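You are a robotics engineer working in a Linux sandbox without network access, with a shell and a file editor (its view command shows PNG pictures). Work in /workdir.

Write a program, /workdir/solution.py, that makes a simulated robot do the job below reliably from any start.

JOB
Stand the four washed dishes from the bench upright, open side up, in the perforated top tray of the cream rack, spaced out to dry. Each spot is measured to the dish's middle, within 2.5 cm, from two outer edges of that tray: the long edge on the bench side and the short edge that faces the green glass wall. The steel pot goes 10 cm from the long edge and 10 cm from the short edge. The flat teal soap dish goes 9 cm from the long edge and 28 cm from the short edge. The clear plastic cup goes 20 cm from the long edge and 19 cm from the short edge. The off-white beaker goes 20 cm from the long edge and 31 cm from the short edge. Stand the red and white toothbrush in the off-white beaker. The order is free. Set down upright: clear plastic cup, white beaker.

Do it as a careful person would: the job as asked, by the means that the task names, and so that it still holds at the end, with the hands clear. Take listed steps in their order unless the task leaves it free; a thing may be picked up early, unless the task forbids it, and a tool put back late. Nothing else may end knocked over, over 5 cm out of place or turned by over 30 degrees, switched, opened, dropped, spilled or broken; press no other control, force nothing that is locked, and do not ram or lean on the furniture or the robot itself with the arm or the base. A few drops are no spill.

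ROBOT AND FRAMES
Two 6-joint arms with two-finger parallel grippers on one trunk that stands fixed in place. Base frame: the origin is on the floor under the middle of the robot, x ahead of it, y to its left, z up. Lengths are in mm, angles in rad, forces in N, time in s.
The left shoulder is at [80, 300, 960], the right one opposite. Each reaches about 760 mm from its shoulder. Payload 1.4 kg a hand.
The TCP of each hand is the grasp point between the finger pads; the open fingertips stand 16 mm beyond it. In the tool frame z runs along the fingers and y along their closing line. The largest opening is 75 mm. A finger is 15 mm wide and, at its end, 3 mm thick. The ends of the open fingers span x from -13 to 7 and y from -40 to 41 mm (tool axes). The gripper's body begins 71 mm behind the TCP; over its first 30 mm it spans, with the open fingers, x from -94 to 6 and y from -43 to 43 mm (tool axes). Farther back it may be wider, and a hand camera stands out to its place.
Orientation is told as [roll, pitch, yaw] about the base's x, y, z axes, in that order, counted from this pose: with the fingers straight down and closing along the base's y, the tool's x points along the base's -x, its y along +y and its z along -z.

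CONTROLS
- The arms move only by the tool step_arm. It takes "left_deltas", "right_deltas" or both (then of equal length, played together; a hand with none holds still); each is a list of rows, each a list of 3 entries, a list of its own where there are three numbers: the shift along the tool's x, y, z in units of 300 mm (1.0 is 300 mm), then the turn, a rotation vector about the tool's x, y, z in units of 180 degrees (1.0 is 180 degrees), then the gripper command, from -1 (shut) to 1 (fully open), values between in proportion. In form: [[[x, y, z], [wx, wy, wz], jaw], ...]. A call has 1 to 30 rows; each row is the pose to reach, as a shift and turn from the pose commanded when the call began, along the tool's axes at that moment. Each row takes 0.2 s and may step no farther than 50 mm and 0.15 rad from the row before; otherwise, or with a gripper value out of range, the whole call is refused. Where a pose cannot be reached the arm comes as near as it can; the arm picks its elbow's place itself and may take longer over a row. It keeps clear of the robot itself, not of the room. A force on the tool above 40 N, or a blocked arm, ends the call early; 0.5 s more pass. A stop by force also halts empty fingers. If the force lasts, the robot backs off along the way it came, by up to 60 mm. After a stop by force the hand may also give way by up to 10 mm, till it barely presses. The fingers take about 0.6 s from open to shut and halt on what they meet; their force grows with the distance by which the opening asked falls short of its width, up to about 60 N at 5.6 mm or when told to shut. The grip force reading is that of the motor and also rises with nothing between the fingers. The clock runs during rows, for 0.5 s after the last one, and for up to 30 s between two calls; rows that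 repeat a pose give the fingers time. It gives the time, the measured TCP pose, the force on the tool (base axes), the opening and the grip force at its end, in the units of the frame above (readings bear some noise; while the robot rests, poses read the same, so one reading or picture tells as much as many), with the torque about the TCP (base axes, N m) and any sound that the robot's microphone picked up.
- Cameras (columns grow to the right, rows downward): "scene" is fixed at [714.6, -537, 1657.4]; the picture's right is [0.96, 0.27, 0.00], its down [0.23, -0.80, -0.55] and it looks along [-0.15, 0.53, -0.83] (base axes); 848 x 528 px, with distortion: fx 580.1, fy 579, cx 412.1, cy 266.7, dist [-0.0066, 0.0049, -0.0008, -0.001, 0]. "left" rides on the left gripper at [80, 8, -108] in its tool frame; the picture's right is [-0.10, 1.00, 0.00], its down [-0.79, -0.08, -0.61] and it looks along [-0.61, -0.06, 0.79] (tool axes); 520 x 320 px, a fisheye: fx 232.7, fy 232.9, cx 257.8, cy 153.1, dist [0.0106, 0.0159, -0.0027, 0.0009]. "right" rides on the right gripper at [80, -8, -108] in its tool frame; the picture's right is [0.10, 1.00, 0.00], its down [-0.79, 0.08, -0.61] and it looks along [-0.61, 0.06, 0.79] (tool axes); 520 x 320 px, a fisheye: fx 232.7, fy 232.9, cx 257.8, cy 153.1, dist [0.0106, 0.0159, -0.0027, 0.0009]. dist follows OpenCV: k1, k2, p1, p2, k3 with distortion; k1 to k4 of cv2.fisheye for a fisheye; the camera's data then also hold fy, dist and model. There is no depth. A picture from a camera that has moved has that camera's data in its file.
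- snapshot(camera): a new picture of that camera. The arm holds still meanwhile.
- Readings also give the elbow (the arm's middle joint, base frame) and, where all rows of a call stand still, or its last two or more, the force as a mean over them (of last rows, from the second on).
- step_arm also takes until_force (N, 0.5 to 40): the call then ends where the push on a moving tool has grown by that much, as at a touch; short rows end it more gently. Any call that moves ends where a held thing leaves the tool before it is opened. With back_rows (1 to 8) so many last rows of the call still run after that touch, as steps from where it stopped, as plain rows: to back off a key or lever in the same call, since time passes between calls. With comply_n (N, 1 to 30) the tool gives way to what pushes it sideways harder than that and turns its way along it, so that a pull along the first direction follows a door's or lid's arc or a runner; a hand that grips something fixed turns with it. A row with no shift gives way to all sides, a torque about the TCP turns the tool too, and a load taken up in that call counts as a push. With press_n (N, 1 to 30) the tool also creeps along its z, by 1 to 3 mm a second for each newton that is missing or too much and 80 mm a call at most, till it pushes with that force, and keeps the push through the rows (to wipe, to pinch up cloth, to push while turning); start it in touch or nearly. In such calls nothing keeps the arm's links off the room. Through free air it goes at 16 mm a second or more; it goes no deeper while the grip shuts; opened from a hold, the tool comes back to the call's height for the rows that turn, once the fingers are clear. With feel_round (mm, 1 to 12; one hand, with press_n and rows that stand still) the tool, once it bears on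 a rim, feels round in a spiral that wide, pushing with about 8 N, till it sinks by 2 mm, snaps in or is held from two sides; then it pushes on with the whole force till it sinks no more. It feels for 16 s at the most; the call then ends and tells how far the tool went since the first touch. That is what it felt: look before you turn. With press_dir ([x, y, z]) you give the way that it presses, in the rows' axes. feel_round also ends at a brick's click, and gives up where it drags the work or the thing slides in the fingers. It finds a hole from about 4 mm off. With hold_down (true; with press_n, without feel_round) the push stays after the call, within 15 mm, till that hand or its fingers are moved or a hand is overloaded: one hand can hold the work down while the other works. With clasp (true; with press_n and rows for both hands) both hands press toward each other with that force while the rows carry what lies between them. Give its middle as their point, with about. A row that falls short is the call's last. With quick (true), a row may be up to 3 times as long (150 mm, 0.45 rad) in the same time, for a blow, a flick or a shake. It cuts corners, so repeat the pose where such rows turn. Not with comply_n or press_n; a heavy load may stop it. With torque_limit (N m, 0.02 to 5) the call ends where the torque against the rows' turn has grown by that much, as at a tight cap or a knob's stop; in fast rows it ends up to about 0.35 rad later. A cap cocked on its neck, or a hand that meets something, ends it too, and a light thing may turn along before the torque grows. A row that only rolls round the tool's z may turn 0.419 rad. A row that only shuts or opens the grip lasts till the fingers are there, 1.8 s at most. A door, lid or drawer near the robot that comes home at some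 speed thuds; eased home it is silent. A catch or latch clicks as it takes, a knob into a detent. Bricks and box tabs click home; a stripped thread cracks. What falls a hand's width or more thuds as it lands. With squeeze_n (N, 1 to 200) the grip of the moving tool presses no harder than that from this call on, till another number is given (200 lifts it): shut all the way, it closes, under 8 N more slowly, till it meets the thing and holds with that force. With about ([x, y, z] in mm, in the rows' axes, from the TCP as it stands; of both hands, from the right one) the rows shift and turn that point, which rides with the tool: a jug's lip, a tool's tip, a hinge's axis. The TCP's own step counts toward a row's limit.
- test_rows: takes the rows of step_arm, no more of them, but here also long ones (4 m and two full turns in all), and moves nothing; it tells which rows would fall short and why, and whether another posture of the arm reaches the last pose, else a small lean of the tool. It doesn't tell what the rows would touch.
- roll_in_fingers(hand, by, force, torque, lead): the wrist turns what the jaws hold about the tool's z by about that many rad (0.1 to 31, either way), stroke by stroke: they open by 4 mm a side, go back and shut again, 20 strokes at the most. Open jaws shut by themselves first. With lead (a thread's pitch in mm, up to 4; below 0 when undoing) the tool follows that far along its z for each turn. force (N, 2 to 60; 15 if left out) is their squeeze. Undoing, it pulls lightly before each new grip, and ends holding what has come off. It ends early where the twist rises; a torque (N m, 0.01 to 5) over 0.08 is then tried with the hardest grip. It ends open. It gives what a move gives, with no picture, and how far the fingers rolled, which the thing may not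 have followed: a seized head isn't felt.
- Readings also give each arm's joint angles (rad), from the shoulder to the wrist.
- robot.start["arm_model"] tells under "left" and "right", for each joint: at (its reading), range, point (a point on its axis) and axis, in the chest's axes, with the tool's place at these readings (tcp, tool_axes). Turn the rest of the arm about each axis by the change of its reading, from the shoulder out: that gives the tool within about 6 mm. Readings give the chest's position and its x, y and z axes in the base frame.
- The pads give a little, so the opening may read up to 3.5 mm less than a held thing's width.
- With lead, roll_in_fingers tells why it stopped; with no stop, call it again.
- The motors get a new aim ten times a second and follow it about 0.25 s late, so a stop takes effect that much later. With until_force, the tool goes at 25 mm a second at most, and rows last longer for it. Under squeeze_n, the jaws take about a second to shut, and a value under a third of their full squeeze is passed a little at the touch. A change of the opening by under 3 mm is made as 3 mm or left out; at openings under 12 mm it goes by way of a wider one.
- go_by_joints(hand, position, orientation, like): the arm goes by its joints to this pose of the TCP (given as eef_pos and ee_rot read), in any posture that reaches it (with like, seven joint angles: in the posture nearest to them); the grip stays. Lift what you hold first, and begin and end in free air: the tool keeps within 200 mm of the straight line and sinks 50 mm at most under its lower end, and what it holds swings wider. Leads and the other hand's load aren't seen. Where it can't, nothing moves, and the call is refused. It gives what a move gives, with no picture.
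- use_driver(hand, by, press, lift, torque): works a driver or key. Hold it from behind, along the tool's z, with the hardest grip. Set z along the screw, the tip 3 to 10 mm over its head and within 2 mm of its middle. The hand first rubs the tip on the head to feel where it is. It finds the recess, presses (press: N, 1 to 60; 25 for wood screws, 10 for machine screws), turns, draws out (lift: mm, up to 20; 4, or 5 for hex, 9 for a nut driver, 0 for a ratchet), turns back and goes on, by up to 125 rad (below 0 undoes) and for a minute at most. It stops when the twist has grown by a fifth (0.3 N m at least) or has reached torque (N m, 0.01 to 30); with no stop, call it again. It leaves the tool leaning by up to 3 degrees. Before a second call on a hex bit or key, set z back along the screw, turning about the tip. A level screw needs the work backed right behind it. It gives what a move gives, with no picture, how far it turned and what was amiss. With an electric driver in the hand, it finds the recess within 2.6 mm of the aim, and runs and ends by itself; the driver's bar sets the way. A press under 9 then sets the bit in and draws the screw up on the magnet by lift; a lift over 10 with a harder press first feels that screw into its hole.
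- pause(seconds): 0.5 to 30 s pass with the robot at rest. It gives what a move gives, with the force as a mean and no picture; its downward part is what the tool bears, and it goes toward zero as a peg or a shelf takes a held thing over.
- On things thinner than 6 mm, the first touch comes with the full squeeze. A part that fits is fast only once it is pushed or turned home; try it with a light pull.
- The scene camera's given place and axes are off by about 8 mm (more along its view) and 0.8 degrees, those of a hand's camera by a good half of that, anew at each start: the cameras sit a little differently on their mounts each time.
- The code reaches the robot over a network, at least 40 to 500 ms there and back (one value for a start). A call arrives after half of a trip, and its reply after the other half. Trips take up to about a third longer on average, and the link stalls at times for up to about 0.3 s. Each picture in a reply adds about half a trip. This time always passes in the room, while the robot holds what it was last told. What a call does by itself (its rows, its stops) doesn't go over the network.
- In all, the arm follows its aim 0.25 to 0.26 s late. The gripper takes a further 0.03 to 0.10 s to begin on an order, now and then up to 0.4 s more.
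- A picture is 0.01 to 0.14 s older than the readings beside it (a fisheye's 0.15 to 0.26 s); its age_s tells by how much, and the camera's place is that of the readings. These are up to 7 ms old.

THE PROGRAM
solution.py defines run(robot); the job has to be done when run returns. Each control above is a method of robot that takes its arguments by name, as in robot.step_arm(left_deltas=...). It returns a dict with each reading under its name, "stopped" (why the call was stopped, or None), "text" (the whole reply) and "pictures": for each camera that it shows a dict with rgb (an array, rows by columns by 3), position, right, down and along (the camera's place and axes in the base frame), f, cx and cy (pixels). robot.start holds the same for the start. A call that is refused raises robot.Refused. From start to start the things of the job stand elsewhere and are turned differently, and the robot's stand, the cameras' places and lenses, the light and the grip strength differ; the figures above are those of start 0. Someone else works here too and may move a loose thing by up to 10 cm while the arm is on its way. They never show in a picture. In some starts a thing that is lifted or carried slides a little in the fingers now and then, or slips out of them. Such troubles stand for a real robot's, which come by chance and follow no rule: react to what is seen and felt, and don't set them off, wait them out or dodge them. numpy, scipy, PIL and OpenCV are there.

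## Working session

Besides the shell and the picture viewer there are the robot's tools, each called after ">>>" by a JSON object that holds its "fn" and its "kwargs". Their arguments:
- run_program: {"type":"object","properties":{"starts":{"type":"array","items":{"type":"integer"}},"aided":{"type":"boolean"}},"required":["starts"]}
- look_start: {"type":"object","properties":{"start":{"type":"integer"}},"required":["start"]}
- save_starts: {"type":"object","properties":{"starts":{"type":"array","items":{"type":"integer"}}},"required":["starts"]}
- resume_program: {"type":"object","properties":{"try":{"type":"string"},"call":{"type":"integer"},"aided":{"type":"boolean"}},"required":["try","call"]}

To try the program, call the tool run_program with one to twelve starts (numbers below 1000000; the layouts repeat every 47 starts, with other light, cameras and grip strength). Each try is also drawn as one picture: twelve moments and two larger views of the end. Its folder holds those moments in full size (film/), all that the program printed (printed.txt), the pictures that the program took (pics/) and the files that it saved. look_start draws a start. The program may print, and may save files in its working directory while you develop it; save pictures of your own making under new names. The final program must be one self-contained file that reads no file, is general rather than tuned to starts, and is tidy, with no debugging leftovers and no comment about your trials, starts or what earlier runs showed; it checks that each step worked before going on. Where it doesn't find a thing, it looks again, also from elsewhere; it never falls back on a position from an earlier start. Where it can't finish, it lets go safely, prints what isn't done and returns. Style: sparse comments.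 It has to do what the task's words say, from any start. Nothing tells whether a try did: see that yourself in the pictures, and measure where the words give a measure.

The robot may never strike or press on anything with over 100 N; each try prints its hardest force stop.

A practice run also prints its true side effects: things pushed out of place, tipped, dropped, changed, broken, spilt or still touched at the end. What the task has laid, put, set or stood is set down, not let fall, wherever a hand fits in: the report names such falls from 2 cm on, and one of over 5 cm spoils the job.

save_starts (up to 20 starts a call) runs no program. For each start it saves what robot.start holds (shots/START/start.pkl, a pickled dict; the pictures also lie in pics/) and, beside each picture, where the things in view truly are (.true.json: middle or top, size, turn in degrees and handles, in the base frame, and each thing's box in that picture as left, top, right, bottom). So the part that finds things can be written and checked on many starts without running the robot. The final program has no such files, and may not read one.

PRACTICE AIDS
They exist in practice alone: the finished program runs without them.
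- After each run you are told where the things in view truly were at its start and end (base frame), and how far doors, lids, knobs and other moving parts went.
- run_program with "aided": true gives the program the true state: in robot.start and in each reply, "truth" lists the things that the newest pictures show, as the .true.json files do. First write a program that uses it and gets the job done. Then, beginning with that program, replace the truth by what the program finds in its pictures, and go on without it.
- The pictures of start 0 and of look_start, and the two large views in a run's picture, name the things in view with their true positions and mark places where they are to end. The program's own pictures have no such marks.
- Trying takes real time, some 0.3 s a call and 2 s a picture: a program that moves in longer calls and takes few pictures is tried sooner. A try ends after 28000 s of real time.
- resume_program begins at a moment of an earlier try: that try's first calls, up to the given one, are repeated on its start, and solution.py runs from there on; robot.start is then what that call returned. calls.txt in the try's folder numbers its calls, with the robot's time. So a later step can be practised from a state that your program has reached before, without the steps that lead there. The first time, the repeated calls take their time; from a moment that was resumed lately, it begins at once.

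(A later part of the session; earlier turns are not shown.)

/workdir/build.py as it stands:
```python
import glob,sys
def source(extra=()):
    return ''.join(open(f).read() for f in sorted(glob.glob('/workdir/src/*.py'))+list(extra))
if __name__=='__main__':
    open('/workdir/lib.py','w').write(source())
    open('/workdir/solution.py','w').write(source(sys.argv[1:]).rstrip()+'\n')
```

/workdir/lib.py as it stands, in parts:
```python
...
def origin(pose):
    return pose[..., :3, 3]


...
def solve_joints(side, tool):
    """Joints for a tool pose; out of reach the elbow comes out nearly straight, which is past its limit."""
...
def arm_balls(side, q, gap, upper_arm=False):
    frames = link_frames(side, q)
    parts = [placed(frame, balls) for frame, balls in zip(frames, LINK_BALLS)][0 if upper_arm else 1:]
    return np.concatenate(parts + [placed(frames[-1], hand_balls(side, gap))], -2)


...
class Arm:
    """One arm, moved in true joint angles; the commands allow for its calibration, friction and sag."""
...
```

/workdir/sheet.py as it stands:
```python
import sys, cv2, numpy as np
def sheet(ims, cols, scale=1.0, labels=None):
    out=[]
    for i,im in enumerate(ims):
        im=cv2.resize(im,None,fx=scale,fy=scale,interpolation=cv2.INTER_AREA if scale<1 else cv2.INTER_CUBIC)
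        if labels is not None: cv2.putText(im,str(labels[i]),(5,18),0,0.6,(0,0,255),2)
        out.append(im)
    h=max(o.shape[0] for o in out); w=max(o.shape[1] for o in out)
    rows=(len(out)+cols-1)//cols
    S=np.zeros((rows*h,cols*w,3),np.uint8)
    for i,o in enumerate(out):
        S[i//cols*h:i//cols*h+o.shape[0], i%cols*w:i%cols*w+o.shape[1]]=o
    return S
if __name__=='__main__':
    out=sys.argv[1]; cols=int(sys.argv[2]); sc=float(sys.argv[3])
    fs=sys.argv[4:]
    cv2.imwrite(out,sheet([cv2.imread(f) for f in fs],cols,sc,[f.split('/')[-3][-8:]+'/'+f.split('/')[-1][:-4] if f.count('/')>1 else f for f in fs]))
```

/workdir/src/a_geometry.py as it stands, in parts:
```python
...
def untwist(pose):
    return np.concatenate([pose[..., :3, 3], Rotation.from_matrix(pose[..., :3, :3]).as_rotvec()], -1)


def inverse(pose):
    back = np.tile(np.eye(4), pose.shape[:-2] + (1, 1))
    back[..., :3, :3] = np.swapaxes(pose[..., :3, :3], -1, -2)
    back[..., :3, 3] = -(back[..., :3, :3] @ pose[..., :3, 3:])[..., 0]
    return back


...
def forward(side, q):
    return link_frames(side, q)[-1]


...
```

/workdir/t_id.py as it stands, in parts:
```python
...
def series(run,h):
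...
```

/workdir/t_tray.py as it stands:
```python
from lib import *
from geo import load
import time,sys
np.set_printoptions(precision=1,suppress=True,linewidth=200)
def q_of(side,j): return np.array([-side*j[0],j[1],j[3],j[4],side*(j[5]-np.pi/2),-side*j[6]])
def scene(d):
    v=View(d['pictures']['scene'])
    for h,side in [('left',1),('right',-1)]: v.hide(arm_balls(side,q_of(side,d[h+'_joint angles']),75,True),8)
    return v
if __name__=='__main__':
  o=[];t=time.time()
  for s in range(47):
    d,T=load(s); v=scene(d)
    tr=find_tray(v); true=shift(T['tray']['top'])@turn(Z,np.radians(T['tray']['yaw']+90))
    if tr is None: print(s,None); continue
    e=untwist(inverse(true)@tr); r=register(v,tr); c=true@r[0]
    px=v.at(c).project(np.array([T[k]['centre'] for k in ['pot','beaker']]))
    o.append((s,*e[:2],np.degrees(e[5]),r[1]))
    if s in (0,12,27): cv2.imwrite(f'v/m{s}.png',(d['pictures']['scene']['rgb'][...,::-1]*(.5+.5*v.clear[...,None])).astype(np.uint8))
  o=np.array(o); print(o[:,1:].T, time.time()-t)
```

View /workdir/v/a.png

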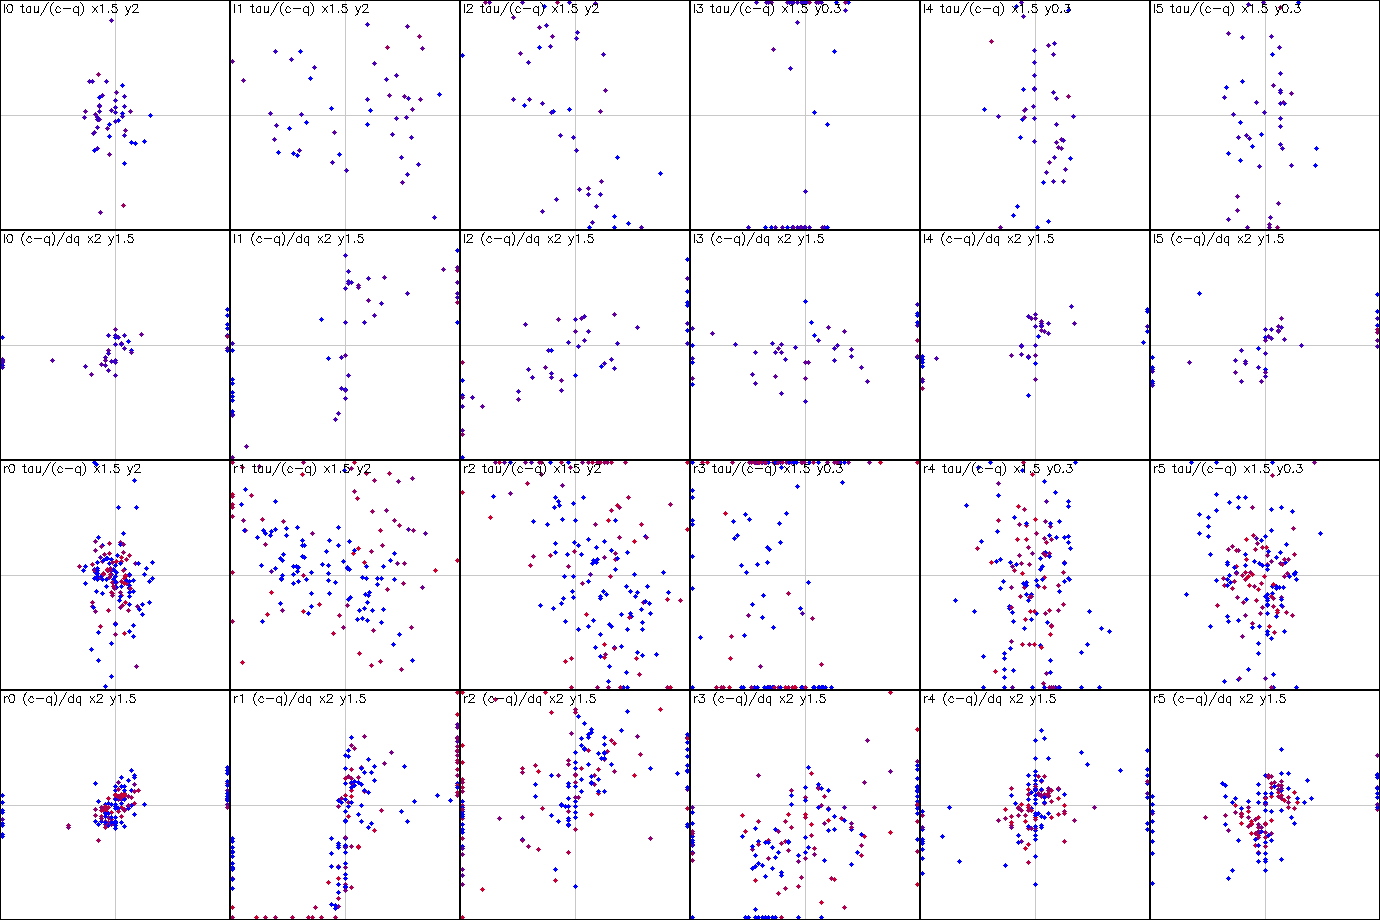

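```bash
cd /workdir && cat > t_id2.py <<'EOF'
from t_id import *
side,S=series(sys.argv[1],sys.argv[2])
np.set_printoptions(precision=2,floatmode='fixed',sign=' ')
pq=S[0]['q']; pc=S[0]['c'][-1]
for s in S[int(sys.argv[3]):int(sys.argv[4])]:
    print(s['n'],f"{len(s['c']):2d} el{s['q'][2]:.2f}",'dc',np.degrees(s['c'][-1]-pc)[1:4],'dq',np.degrees(s['q']-pq)[1:4],'c-q',np.degrees(s['c'][-1]-s['q']), 'cart',untwist(inverse(forward(side,s['q']))@s['P'][-1])[:3].round(1)); pq=s['q']; pc=s['c'][-1]
EOF
python3 t_id2.py 008_start3 right 0 100
```

```text
3  4 el1.61 dc [ 0.00  0.00  0.00] dq [ 0.00  0.00  0.00] c-q [-0.24 -1.07  0.68 -0.42  0.01 -0.07] cart [ 0.50 -1.50 -3.30]
4  6 el1.74 dc [-12.37   7.25   3.76] dq [-12.61   7.05   3.09] c-q [-0.07 -0.84  0.88  0.24  0.14  0.19] cart [ 5.00  0.20 -1.10]
20 13 el1.54 dc [ 12.60 -12.64  -4.07] dq [ 11.12 -11.40  -3.21] c-q [ 0.41  0.65 -0.36 -0.62 -0.24 -0.14] cart [-3.50  1.60  3.20]
22 12 el2.47 dc [-32.24  54.39 -47.98] dq [-31.11  53.40 -48.07] c-q [ 0.03 -0.48  0.63 -0.53 -0.48  0.35] cart [-0.80 -1.10 -0.30]
24  8 el1.85 dc [ 37.37 -36.47  37.38] dq [ 36.61 -35.52  36.67] c-q [-0.24  0.28 -0.32  0.17  0.46 -0.22] cart [-0.70  1.20 -1.10]
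26 30 el2.23 dc [-17.22  22.72 -30.24] dq [-16.10  21.49 -29.97] c-q [ 0.45 -0.84  0.92 -0.10 -0.50 -0.35] cart [-0.40  2.50 -2.90]
28  5 el1.02 dc [ 44.05 -70.84  57.05] dq [ 42.51 -69.27  56.38] c-q [ 0.28  0.70 -0.64  0.57 -0.04  0.64] cart [-2.30  2.20  1.20]
30 23 el1.19 dc [-9.85 10.53  0.09] dq [-8.19  9.68  0.69] c-q [-0.19 -0.96  0.20 -0.03  0.39  0.23] cart [-0.20 -0.00 -6.10]
32 28 el1.59 dc [ -7.78  23.44 -25.48] dq [ -8.14  23.20 -25.10] c-q [ 0.26 -0.61  0.44 -0.41 -0.58  0.11] cart [ 1.80 -0.50 -3.30]
34 25 el1.74 dc [-26.94   8.60  11.87] dq [-27.10   8.59  11.23] c-q [-0.27 -0.44  0.44  0.23  0.39  0.09] cart [ 2.90 -0.20 -0.90]
37  1 el1.74 dc [ 0.00  0.00  0.00] dq [ 0.00  0.11  0.00] c-q [-0.27 -0.44  0.33  0.23  0.39  0.09] cart [ 2.30 -0.20 -1.20]
38 18 el0.91 dc [ 57.95 -47.76 -23.16] dq [ 57.12 -47.61 -22.29] c-q [ 0.07  0.38  0.18 -0.64 -0.13 -0.06] cart [ 1.20  0.30  3.70]
40  2 el0.90 dc [ 3.19 -1.53 -1.68] dq [ 2.81 -0.80 -1.95] c-q [-0.14  0.76 -0.54 -0.37  0.02 -0.43] cart [-0.10 -1.50  4.40]
41  1 el0.90 dc [ 0.15  0.83 -0.19] dq [ 0.17  0.00 -0.34] c-q [ 0.12  0.73  0.29 -0.22  0.14 -0.14] cart [ 6.50  1.10  6.10]
42  1 el0.90 dc [ 0.05  0.18  0.66] dq [ 0.29 -0.11  0.97] c-q [-0.16  0.49  0.59 -0.53  0.19  0.25] cart [ 5.20 -1.30  5.60]
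43  1 el0.90 dc [-0.92  0.14 -0.80] dq [ 0.11  0.34 -0.63] c-q [-0.16 -0.54  0.38 -0.70 -0.08 -0.19] cart [-4.30 -1.60 -2.40]
44  1 el0.90 dc [-0.38  0.08 -0.18] dq [-0.11 -0.11 -0.29] c-q [ 0.11 -0.81  0.58 -0.59 -0.09  0.30] cart [-4.00  1.40 -3.90]
45  1 el0.90 dc [-0.24 -0.78  0.69] dq [ 0.00 -0.11  0.00] c-q [-0.10 -1.04 -0.09  0.10 -0.17  0.10] cart [-7.70 -0.90 -7.90]
46  3 el0.79 dc [ 6.53 -6.10  0.36] dq [ 5.33 -6.42  0.63] c-q [-0.23  0.16  0.22 -0.17  0.12 -0.26] cart [ 1.80 -2.40  2.00]
47  1 el0.79 dc [ 0.19  0.88  0.00] dq [ 0.00  0.52  0.00] c-q [-0.07  0.35  0.59 -0.17 -0.11 -0.15] cart [ 5.90 -1.70  4.20]
48  1 el0.80 dc [ 0.04  0.00 -0.65] dq [ 0.11  0.11 -0.34] c-q [ 0.01  0.28  0.48 -0.47 -0.27 -0.04] cart [ 3.40 -0.90  3.60]
49  2 el0.73 dc [ 2.55 -3.82  1.09] dq [ 2.58 -3.90  1.03] c-q [-0.03  0.25  0.55 -0.42 -0.12 -0.16] cart [ 3.90 -1.10  3.60]
50  1 el0.74 dc [ 0.05  0.93 -0.67] dq [ 0.11  0.69 -0.63] c-q [ 0.08  0.19  0.80 -0.46 -0.13 -0.52] cart [ 5.10 -0.30  3.80]
51  1 el0.73 dc [ 0.00  0.00  0.00] dq [ 0.52 -0.40  0.52] c-q [-0.03 -0.33  1.20 -0.97 -0.01 -0.01] cart [ 1.70 -0.50  1.60]
52  5 el0.69 dc [-3.41 -2.22  4.63] dq [-1.55 -2.58  4.70] c-q [ 0.13 -2.20  1.57 -1.04 -0.17  0.11] cart [ -9.60   1.60 -11.30]
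53  1 el0.71 dc [-1.43  1.17 -0.81] dq [-2.29  1.49 -0.86] c-q [ 0.13 -1.33  1.24 -0.99 -0.51  0.17] cart [-5.40  0.40 -5.70]
54  1 el0.70 dc [ 1.01  0.09  0.00] dq [ 0.23 -0.52  0.29] c-q [ 0.01 -0.55  1.85 -1.27 -0.22 -0.24] cart [ 3.00 -0.90  2.20]
55  1 el0.74 dc [ 0.46  0.34 -0.11] dq [ 0.06  2.23 -1.03] c-q [-0.14 -0.15 -0.05 -0.35  0.12 -0.24] cart [-3.00 -1.10 -0.90]
56  1 el0.74 dc [ 0.28 -1.28  0.87] dq [ 0.00 -0.34  0.11] c-q [ 0.14  0.13 -0.98  0.41 -0.17  0.16] cart [-3.80  1.50 -2.20]
57  1 el0.68 dc [ 0.39 -1.45  0.73] dq [ 0.34 -3.21  1.49] c-q [ 0.14  0.17  0.78 -0.35 -0.56 -0.22] cart [ 4.90 -0.70  3.80]
59 19 el2.15 dc [-55.83  83.56 -21.74] dq [-54.83  83.82 -22.06] c-q [ 0.49 -0.83  0.51 -0.03 -0.44  0.39] cart [ 0.70  0.90 -3.30]
60  1 el2.15 dc [-0.07  0.69 -0.73] dq [ 0.00  0.52 -0.11] c-q [ 0.38 -0.90  0.69 -0.65 -0.44  0.21] cart [-0.80  1.00 -2.70]
62  1 el2.15 dc [ 0.70 -0.85  0.71] dq [ 0.00  0.00  0.00] c-q [ 0.24 -0.21 -0.16  0.06 -0.33  0.15] cart [-1.60  1.20 -1.50]
63  2 el2.19 dc [ 1.74  2.35 -3.61] dq [ 1.03  1.78 -3.09] c-q [ 0.24  0.50  0.41 -0.46 -0.33  0.15] cart [ 3.60 -0.50  2.80]
64  1 el2.18 dc [ 0.38 -0.78 -0.04] dq [ 0.46 -0.11  0.06] c-q [-0.16  0.42 -0.26 -0.55 -0.05 -0.49] cart [-2.40  0.40  2.00]
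65  1 el2.19 dc [ 0.34  1.15 -0.73] dq [ 0.34  0.11 -0.40] c-q [ 0.01  0.42  0.78 -0.88 -0.10 -0.49] cart [ 4.10 -1.90  3.50]
66  1 el2.20 dc [ 0.35  0.38 -0.73] dq [ 0.29  0.63 -0.69] c-q [ 0.01  0.48  0.53 -0.93 -0.10 -0.49] cart [ 2.50 -1.00  3.40]
67  1 el2.20 dc [ 0.36  0.38 -0.73] dq [ 0.52  0.17 -0.86] c-q [-0.05  0.32  0.74 -0.80 -0.10 -0.49] cart [ 3.50 -2.20  3.00]
68  1 el2.20 dc [ 0.36  0.37 -0.73] dq [ 0.06  0.23 -0.74] c-q [-0.05  0.63  0.88 -0.79 -0.05 -0.49] cart [ 6.10 -3.10  4.30]
69  1 el2.21 dc [ 0.37  0.36 -0.73] dq [ 0.11  0.17 -0.86] c-q [ 0.01  0.89  1.07 -0.66  0.07 -0.37] cart [ 9.40 -3.80  5.30]
70  1 el2.20 dc [-0.94 -0.90  1.21] dq [-0.11 -0.11  0.06] c-q [-0.05  0.07  0.28  0.49  0.07 -0.26] cart [ 4.00 -2.70  0.40]
71  4 el2.21 dc [ 0.00  0.00  0.00] dq [ 0.00  0.11  0.23] c-q [ 0.01  0.07  0.17  0.27  0.07 -0.26] cart [ 2.60 -1.40  0.30]
72  5 el2.17 dc [-9.93 -2.13 12.18] dq [-8.77 -2.01 12.26] c-q [ 0.08 -1.09  0.05  0.18 -0.41 -0.04] cart [-3.50 -0.40 -4.60]
73 13 el1.74 dc [ -4.28 -25.06  34.88] dq [ -4.81 -24.47  34.61] c-q [ 0.13 -0.56 -0.55  0.46  0.10  0.01] cart [-1.40  1.20 -5.00]
82  1 el1.74 dc [ 0.00  0.00  0.00] dq [ 0.00 -0.40  0.23] c-q [ 0.02 -0.56 -0.14  0.23  0.16  0.01] cart [-0.30  0.70 -3.40]
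83 22 el1.17 dc [ 61.60 -32.97 -71.05] dq [ 60.22 -32.54 -70.30] c-q [ 0.19  0.83 -0.57 -0.51  0.15 -0.11] cart [ 2.00  2.20  3.80]
85  2 el1.06 dc [ 4.48 -6.35  2.43] dq [ 4.30 -6.07  1.49] c-q [ 0.27  1.01 -0.84  0.43 -0.48  0.21] cart [ 5.90  1.90  3.70]
86  1 el1.05 dc [ 0.48 -0.24  0.13] dq [ 0.80 -0.92  0.80] c-q [ 0.30  0.68 -0.16 -0.24 -0.29  0.21] cart [ 5.20  2.80  3.00]
87  3 el0.80 dc [  8.15 -13.61   5.41] dq [  8.37 -14.09   5.39] c-q [ 0.18  0.47  0.33 -0.22 -0.15  0.22] cart [ 7.30  2.10  2.00]
88  1 el0.81 dc [-1.01  1.14 -0.80] dq [ 0.00  0.63 -0.80] c-q [-0.05 -0.55  0.84 -0.22  0.30 -0.42] cart [-0.20  0.20 -1.60]
89  1 el0.82 dc [-0.42  0.43  0.67] dq [ 0.11  0.57  0.34] c-q [ 0.15 -1.08  0.69  0.11  0.37 -0.40] cart [-6.40  2.90 -3.50]
90  1 el0.83 dc [-0.58  0.06 -0.67] dq [-0.17  0.23 -0.34] c-q [-0.06 -1.49  0.53 -0.21 -0.07 -0.29] cart [-13.70  -1.20  -5.10]
91  1 el0.83 dc [-0.37 -0.85  0.66] dq [-0.52  0.00  0.23] c-q [ 0.15 -1.34 -0.32  0.22  0.38  0.11] cart [-17.60   2.90  -4.80]
92  1 el0.81 dc [ 0.00 -0.12 -0.62] dq [-0.11 -0.92  0.17] c-q [-0.08 -1.23  0.48 -0.57  0.15 -0.13] cart [-12.60  -0.80  -3.90]
93  2 el0.72 dc [ 5.00 -7.37  3.77] dq [ 2.12 -5.39  1.49] c-q [ 0.08  1.65 -1.50  1.72 -0.04  0.01] cart [ 14.20   1.20   3.60]
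94  1 el0.69 dc [ 1.99 -1.21  1.28] dq [ 2.46 -1.60  2.01] c-q [ 0.08  1.18 -1.10  0.99 -0.22  0.03] cart [ 8.90  0.40  2.90]
95  1 el0.68 dc [-0.96  0.92 -0.79] dq [ 0.11 -0.63  0.40] c-q [-0.09  0.11  0.44 -0.20  0.01 -0.25] cart [ 4.20 -1.20  0.60]
96  1 el0.69 dc [-0.42  0.98 -1.03] dq [ 0.23  1.03 -1.09] c-q [ 0.13 -0.54  0.39 -0.14 -0.01  0.06] cart [-3.80  1.70 -1.40]
97  1 el0.69 dc [-0.52  0.00  0.00] dq [-0.11  0.00  0.11] c-q [-0.09 -0.95  0.39 -0.25 -0.05 -0.38] cart [-9.00 -1.60 -3.10]
98  1 el0.70 dc [-0.57  0.17 -0.16] dq [-0.23  0.40 -0.29] c-q [ 0.13 -1.29  0.15 -0.13  0.08 -0.09] cart [-14.60   1.60  -4.20]
99  1 el0.71 dc [ 0.00  0.00  0.00] dq [-0.29  0.29  0.00] c-q [ 0.13 -1.01 -0.13 -0.12  0.20 -0.21] cart [-13.60   1.80  -3.30]
100  5 el0.79 dc [-5.55  5.47  0.43] dq [-4.70  4.47  0.97] c-q [-0.02 -1.86  0.87 -0.66  0.18 -0.25] cart [-16.80   0.00  -6.40]
101  1 el0.79 dc [-0.70  0.07 -0.52] dq [-0.57  0.23 -0.11] c-q [-0.08 -1.98  0.71 -1.07 -0.03  0.12] cart [-21.20  -1.10  -6.90]
102  1 el0.80 dc [-0.33  0.15 -0.55] dq [-0.40  0.40 -0.46] c-q [-0.19 -1.91  0.46 -1.16  0.19 -0.11] cart [-22.80  -2.30  -6.80]
104 24 el1.67 dc [-35.04  49.07  36.04] dq [-36.33  49.79  34.89] c-q [ 0.11 -0.62 -0.26 -0.01  0.71 -0.34] cart [-7.50 -1.30 -1.20]
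105  1 el1.65 dc [ 1.27 -1.11  0.51] dq [ 0.00 -0.92  0.29] c-q [-0.11  0.65 -0.44  0.21  0.86 -0.24] cart [ 0.40 -0.60  1.30]
106  1 el1.64 dc [ 1.25 -0.14  0.09] dq [ 1.83 -0.69  0.92] c-q [-0.00  0.06  0.11 -0.62  0.97 -0.25] cart [-2.30 -0.70  1.10]
108  1 el1.66 dc [-1.10  1.69 -1.85] dq [-0.23  1.32 -2.23] c-q [-0.26 -0.80  0.47 -0.24  0.69 -0.40] cart [-4.30  0.10 -3.00]
109  1 el1.66 dc [-0.44  0.00  0.72] dq [-0.11  0.00  0.80] c-q [-0.30 -1.13  0.48 -0.32  0.27 -0.34] cart [-5.20 -0.90 -4.50]
110  1 el1.66 dc [-0.39  0.07 -0.76] dq [-0.17  0.00 -0.46] c-q [-0.18 -1.35  0.55 -0.62  0.27 -0.16] cart [-7.00 -1.20 -4.30]
111  1 el1.66 dc [-0.17 -0.78  0.68] dq [-0.23 -0.23  0.40] c-q [-0.02 -1.29  0.00 -0.34  0.27 -0.47] cart [-9.40 -2.70 -4.00]
112  2 el1.67 dc [ 1.88  2.14 -3.14] dq [ 0.23  0.92 -1.95] c-q [-0.02  0.36  1.23 -1.53  0.27  0.28] cart [ 5.80  2.40  3.10]
113  1 el1.69 dc [ 0.89  0.55 -0.69] dq [ 1.20  0.80 -0.86] c-q [-0.17  0.05  0.97 -1.37  0.38  0.32] cart [ 3.00  0.80  0.90]
114  1 el1.70 dc [-0.98  0.21 -0.38] dq [-0.11  0.52 -0.92] c-q [-0.13 -0.81  0.67 -0.82  0.32  0.41] cart [-3.40 -0.10 -2.10]
115  1 el1.69 dc [-0.15 -0.91  0.85] dq [ 0.00 -0.23  0.80] c-q [-0.21 -0.96 -0.01 -0.78  0.32  0.04] cart [-7.10 -4.20 -4.10]
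116  1 el1.69 dc [-0.10 -0.28  0.00] dq [ 0.00 -0.11 -0.29] c-q [-0.05 -1.07 -0.18 -0.49  0.32  0.09] cart [-8.90 -3.70 -3.60]
117  1 el1.68 dc [-0.08 -0.24  0.27] dq [-0.11 -0.69 -0.23] c-q [-0.22 -1.03  0.27  0.01  0.84 -0.53] cart [-7.10 -0.40 -3.70]
118  1 el1.69 dc [ 0.84  0.85 -1.19] dq [ 0.00  0.52 -0.69] c-q [-0.22 -0.20  0.60 -0.49  0.61  0.04] cart [ 0.00  1.10 -0.70]
119  1 el1.68 dc [-0.71 -0.74  1.08] dq [ 0.00 -0.11  0.97] c-q [-0.16 -0.90 -0.02 -0.38  0.61  0.15] cart [-7.40 -2.50 -3.40]
120  4 el1.68 dc [ 0.00  0.00  0.00] dq [ 0.00 -0.40  0.34] c-q [-0.16 -0.90  0.38 -0.72  0.21  0.27] cart [-4.80 -1.80 -3.10]
121  5 el1.55 dc [ 0.82 -7.69 19.80] dq [ 0.00 -6.99 18.56] c-q [-0.27 -0.09 -0.32  0.51  0.52 -0.64] cart [-2.30 -1.00 -2.20]
122 22 el1.74 dc [-38.06  11.36   9.35] dq [-37.47  10.60   9.63] c-q [-0.39 -0.67  0.44  0.23 -0.32  0.21] cart [ 2.70 -2.70 -2.00]
124  1 el1.74 dc [ 0.00  0.00  0.00] dq [-0.23  0.11  0.00] c-q [-0.27 -0.44  0.33  0.23  0.03 -0.08] cart [ 2.30 -1.40 -1.20]
125 19 el1.14 dc [ 57.02 -35.86 -35.68] dq [ 55.52 -34.61 -35.41] c-q [ 0.01  1.05 -0.92 -0.04 -0.30  0.01] cart [ 0.90  0.30  5.00]
127  2 el1.01 dc [ 5.73 -7.22  1.97] dq [ 5.90 -7.10  1.09] c-q [-0.29  0.88 -1.04  0.84  0.21 -0.33] cart [ 2.00 -2.70  3.60]
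128  1 el0.99 dc [ 0.35 -0.46  0.48] dq [ 0.69 -1.32  1.03] c-q [-0.26  0.54 -0.18  0.29  0.15 -0.26] cart [ 3.40 -3.10  3.60]
129  1 el0.99 dc [-0.97  1.06 -0.77] dq [ 0.00 -0.06  0.17] c-q [ 0.07 -0.43  0.94 -0.65 -0.30 -0.37] cart [ 0.70 -0.90 -0.40]
130  1 el1.01 dc [-0.39  1.05 -0.85] dq [ 0.00  1.09 -0.92] c-q [-0.26 -0.81  0.90 -0.58  0.20 -0.34] cart [-2.90 -2.20 -2.40]
131  1 el1.01 dc [-0.30 -0.80  0.69] dq [ 0.00  0.00  0.34] c-q [ 0.07 -1.11  0.10 -0.24 -0.30 -0.29] cart [-9.00  1.20 -7.10]
132  1 el1.00 dc [-0.33  0.00 -0.61] dq [-0.11 -0.29 -0.11] c-q [-0.26 -1.33  0.39 -0.74  0.14  0.09] cart [-11.30   0.10  -6.90]
133  3 el0.89 dc [ 6.49 -6.40  1.09] dq [ 5.04 -6.30  0.40] c-q [-0.27  0.12  0.29 -0.05  0.22 -0.17] cart [ 2.20 -2.90  2.10]
134  1 el0.91 dc [ 0.30  0.84  0.00] dq [ 0.06  0.69 -0.23] c-q [-0.06  0.37  0.44  0.19  0.22  0.37] cart [ 6.90 -1.60  3.20]
135  1 el0.89 dc [ 0.22 -0.93  0.33] dq [ 0.23 -0.92  0.80] c-q [-0.29  0.36  0.42 -0.29  0.10  0.08] cart [ 3.90 -3.50  4.20]
136  1 el0.89 dc [ 0.10  0.82 -0.71] dq [ 0.11  0.00 -0.06] c-q [-0.08  0.34  1.24 -0.95 -0.14 -0.28] cart [ 7.70 -2.90  5.70]
137  3 el0.85 dc [ 2.68 -3.53  0.04] dq [ 2.46 -2.29 -0.40] c-q [-0.46  0.55 -0.00 -0.51  0.31 -0.54] cart [ 1.50 -4.20  5.00]
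138  1 el0.83 dc [ 0.00  0.00  0.00] dq [ 0.63 -1.38  0.46] c-q [-0.29 -0.07  1.38 -0.96  0.14 -0.37] cart [ 4.60 -4.10  3.90]
139  6 el0.85 dc [-4.54  0.42  4.19] dq [-2.81  1.15  3.84] c-q [ 0.09 -1.81  0.66 -0.61 -0.31  0.36] cart [-12.20   2.10 -10.60]
140  1 el0.85 dc [-1.18  0.55 -0.82] dq [-1.20  0.00 -0.34] c-q [ 0.11 -1.79  1.21 -1.08 -0.14  0.10] cart [-9.80  2.30 -8.80]
142 30 el1.49 dc [-37.55  36.22  15.88] dq [-38.50  36.61  14.84] c-q [ 0.49 -0.83  0.82 -0.05 -0.89 -0.08] cart [ 1.50  0.80 -4.80]
143 10 el1.69 dc [-12.31  11.82   1.67] dq [-12.32  11.92   2.06] c-q [ 0.31 -0.82  0.72 -0.44 -0.69 -0.34] cart [ 1.80  0.60 -3.60]
```

```bash
cd /workdir && cat > x_fric.py <<'EOF'


import pickle
def run(robot):
    np.set_printoptions(precision=2,floatmode='fixed',sign=' ',suppress=True,linewidth=200)
    arms={'left':Arm(robot,'left',1),'right':Arm(robot,'right',-1)}
    out=[]
    def rq(arm,r):
        j=r[arm.name+'_joint angles']; s=arm.side
        return np.array([-s*j[0],j[1],j[3],j[4],s*(j[5]-np.pi/2),-s*j[6]])
    def go(tag,arm,qs):
        P=forward(arm.side,np.array(qs))
        rows=[[(s[:3]/300).tolist(),(s[3:]/np.pi).tolist(),1] for s in untwist(inverse(arm.command)@P)]
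        r=robot.step_arm(**{arm.name+'_deltas':rows}); arm.command=P[-1]; arm.c=np.array(qs[-1])
        out.append((tag,arm.name,arm.c,rq(arm,r),r['time_s'],r[arm.name+'_wrist_force'],r[arm.name+'_moment']))
    def wait(tag,arm):
        r=robot.pause(seconds=.5); out.append((tag,arm.name,arm.c,rq(arm,r),r['time_s'],r[arm.name+'_wrist_force'],r[arm.name+'_moment']))
    for name,posts in [('right',[(0,.85,.72,-.3,0,0),(0,-.1,2.0,.6,0,0)]),('left',[(0,.6,1.0,.1,0,0)])]:
        arm=arms[name]; arm.c=solve_joints(arm.side,arm.command)
        go('up',arm,np.linspace(arm.c,arm.c-[0,.35,0,0,0,0],6)[1:])
        for q in posts:
            q=np.array(q,float)
            go('travel',arm,np.linspace(arm.c,q,29)[1:])
            for k in range(3): wait('w',arm)
            for d in np.radians([[0,1,0,0,0,0],[0,0,1,0,0,0],[1,0,0,1,1,1]]):
                for s in [-.6]*6+[.6]*6:
                    go('step',arm,[arm.c+s*d]); wait('w',arm)
            for d in np.radians([[0,-5,7,-3,0,0],[0,5,-7,3,0,0]]):
                go('glide',arm,np.linspace(arm.c,arm.c+d,4)[1:])
                for k in range(3): wait('w',arm)
    pickle.dump(out,open('log.pkl','wb'))
EOF
python3 build.py x_fric.py; python3 -c "
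from lib import *
for q in [(0,.85,.72,-.3,0,0),(0,-.1,2.0,.6,0,0),(0,.6,1.0,.1,0,0)]: print(origin(forward(1,np.array(q,float))), (arm_balls(1,np.array(q,float),75)[:,2]).min())"
```

```text
[ 765.83726368  300.         1223.60248765] 1107.5240301588249
[413.44741064 300.         981.40557586] 966.1476385034201
[ 708.34101326  300.         1156.11455192] 1088.4048916474578
```

>>> {"fn": "run_program", "kwargs": {"starts": [3], "aided": true}}

```text
start 3: the program ran to its end; ended at 325 s after 254 calls; force stops 0; side effects: none; picture: runs/009_start3/film.png
truly, at the start (base frame, mm): steel pot middle [678.0, -260.0, 826.0], turned -90.0 degrees; top rack tray top [390.0, -50.0, 820.0], turned -90.0 degrees; soap dish middle [685.0, 150.0, 808.0], turned -90.0 degrees; clear dosing cup middle [647.0, -110.0, 835.0], turned -90.0 degrees; white beaker middle [650.0, 42.0, 843.0], turned -4.0 degrees; old toothbrush middle [665.0, -47.0, 805.0], turned -90.0 degrees; yellow bench drawer middle [754.0, -347.0, 669.0], slid to 0.0 (shut 0.0, open 330.0); green bench drawer middle [754.0, 200.0, 669.0], slid to 0.0 (shut 0.0, open 330.0)
truly, at the end (base frame, mm): steel pot middle [678.0, -260.0, 826.0], turned -90.0 degrees; top rack tray top [390.0, -50.0, 820.0], turned -90.0 degrees; soap dish middle [685.0, 150.0, 808.0], turned -90.0 degrees; clear dosing cup middle [647.0, -110.0, 835.0], turned -90.0 degrees; white beaker middle [650.0, 42.0, 843.0], turned -4.0 degrees; old toothbrush middle [665.0, -47.0, 805.0], turned -90.0 degrees
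truly, parts that move: yellow bench drawer slides from 0 (shut) to 330 (open) mm: 0 at the start, 0 to 0 on the way, 0 at the end; green bench drawer slides from 0 (shut) to 330 (open) mm: 0 at the start, 0 to 0 on the way, 0 at the end
```

```bash
cd /workdir && ls && wc -l src/*.py
```

```text
an1.pkl
an1.py
an2.py
an3.py
an4.py
an5.py
build.py
cal.pkl
cams.pkl
dbg.py
geo.py
ik.py
kin.py
lat.py
lib.py
pics
runs
sheet.py
shots
solution.py
src
start0
t_cal.py
t_cal2.py
t_dims.py
t_dims2.py
t_dish.py
t_dish2.py
t_fake.py
t_fing.py
t_fing2.py
t_id.py
t_id2.py
t_plan.py
t_search.py
t_tray.py
t_vp.py
v
verb.py
x_fric.py
  160 src/a_geometry.py
  179 src/b_camera.py
  145 src/c_things.py
  101 src/d_finding.py
  141 src/e_arm.py
   64 src/f_room.py
  128 src/g_grasps.py
   47 src/h_calibration.py
  146 src/i_job.py
 1111 total
```

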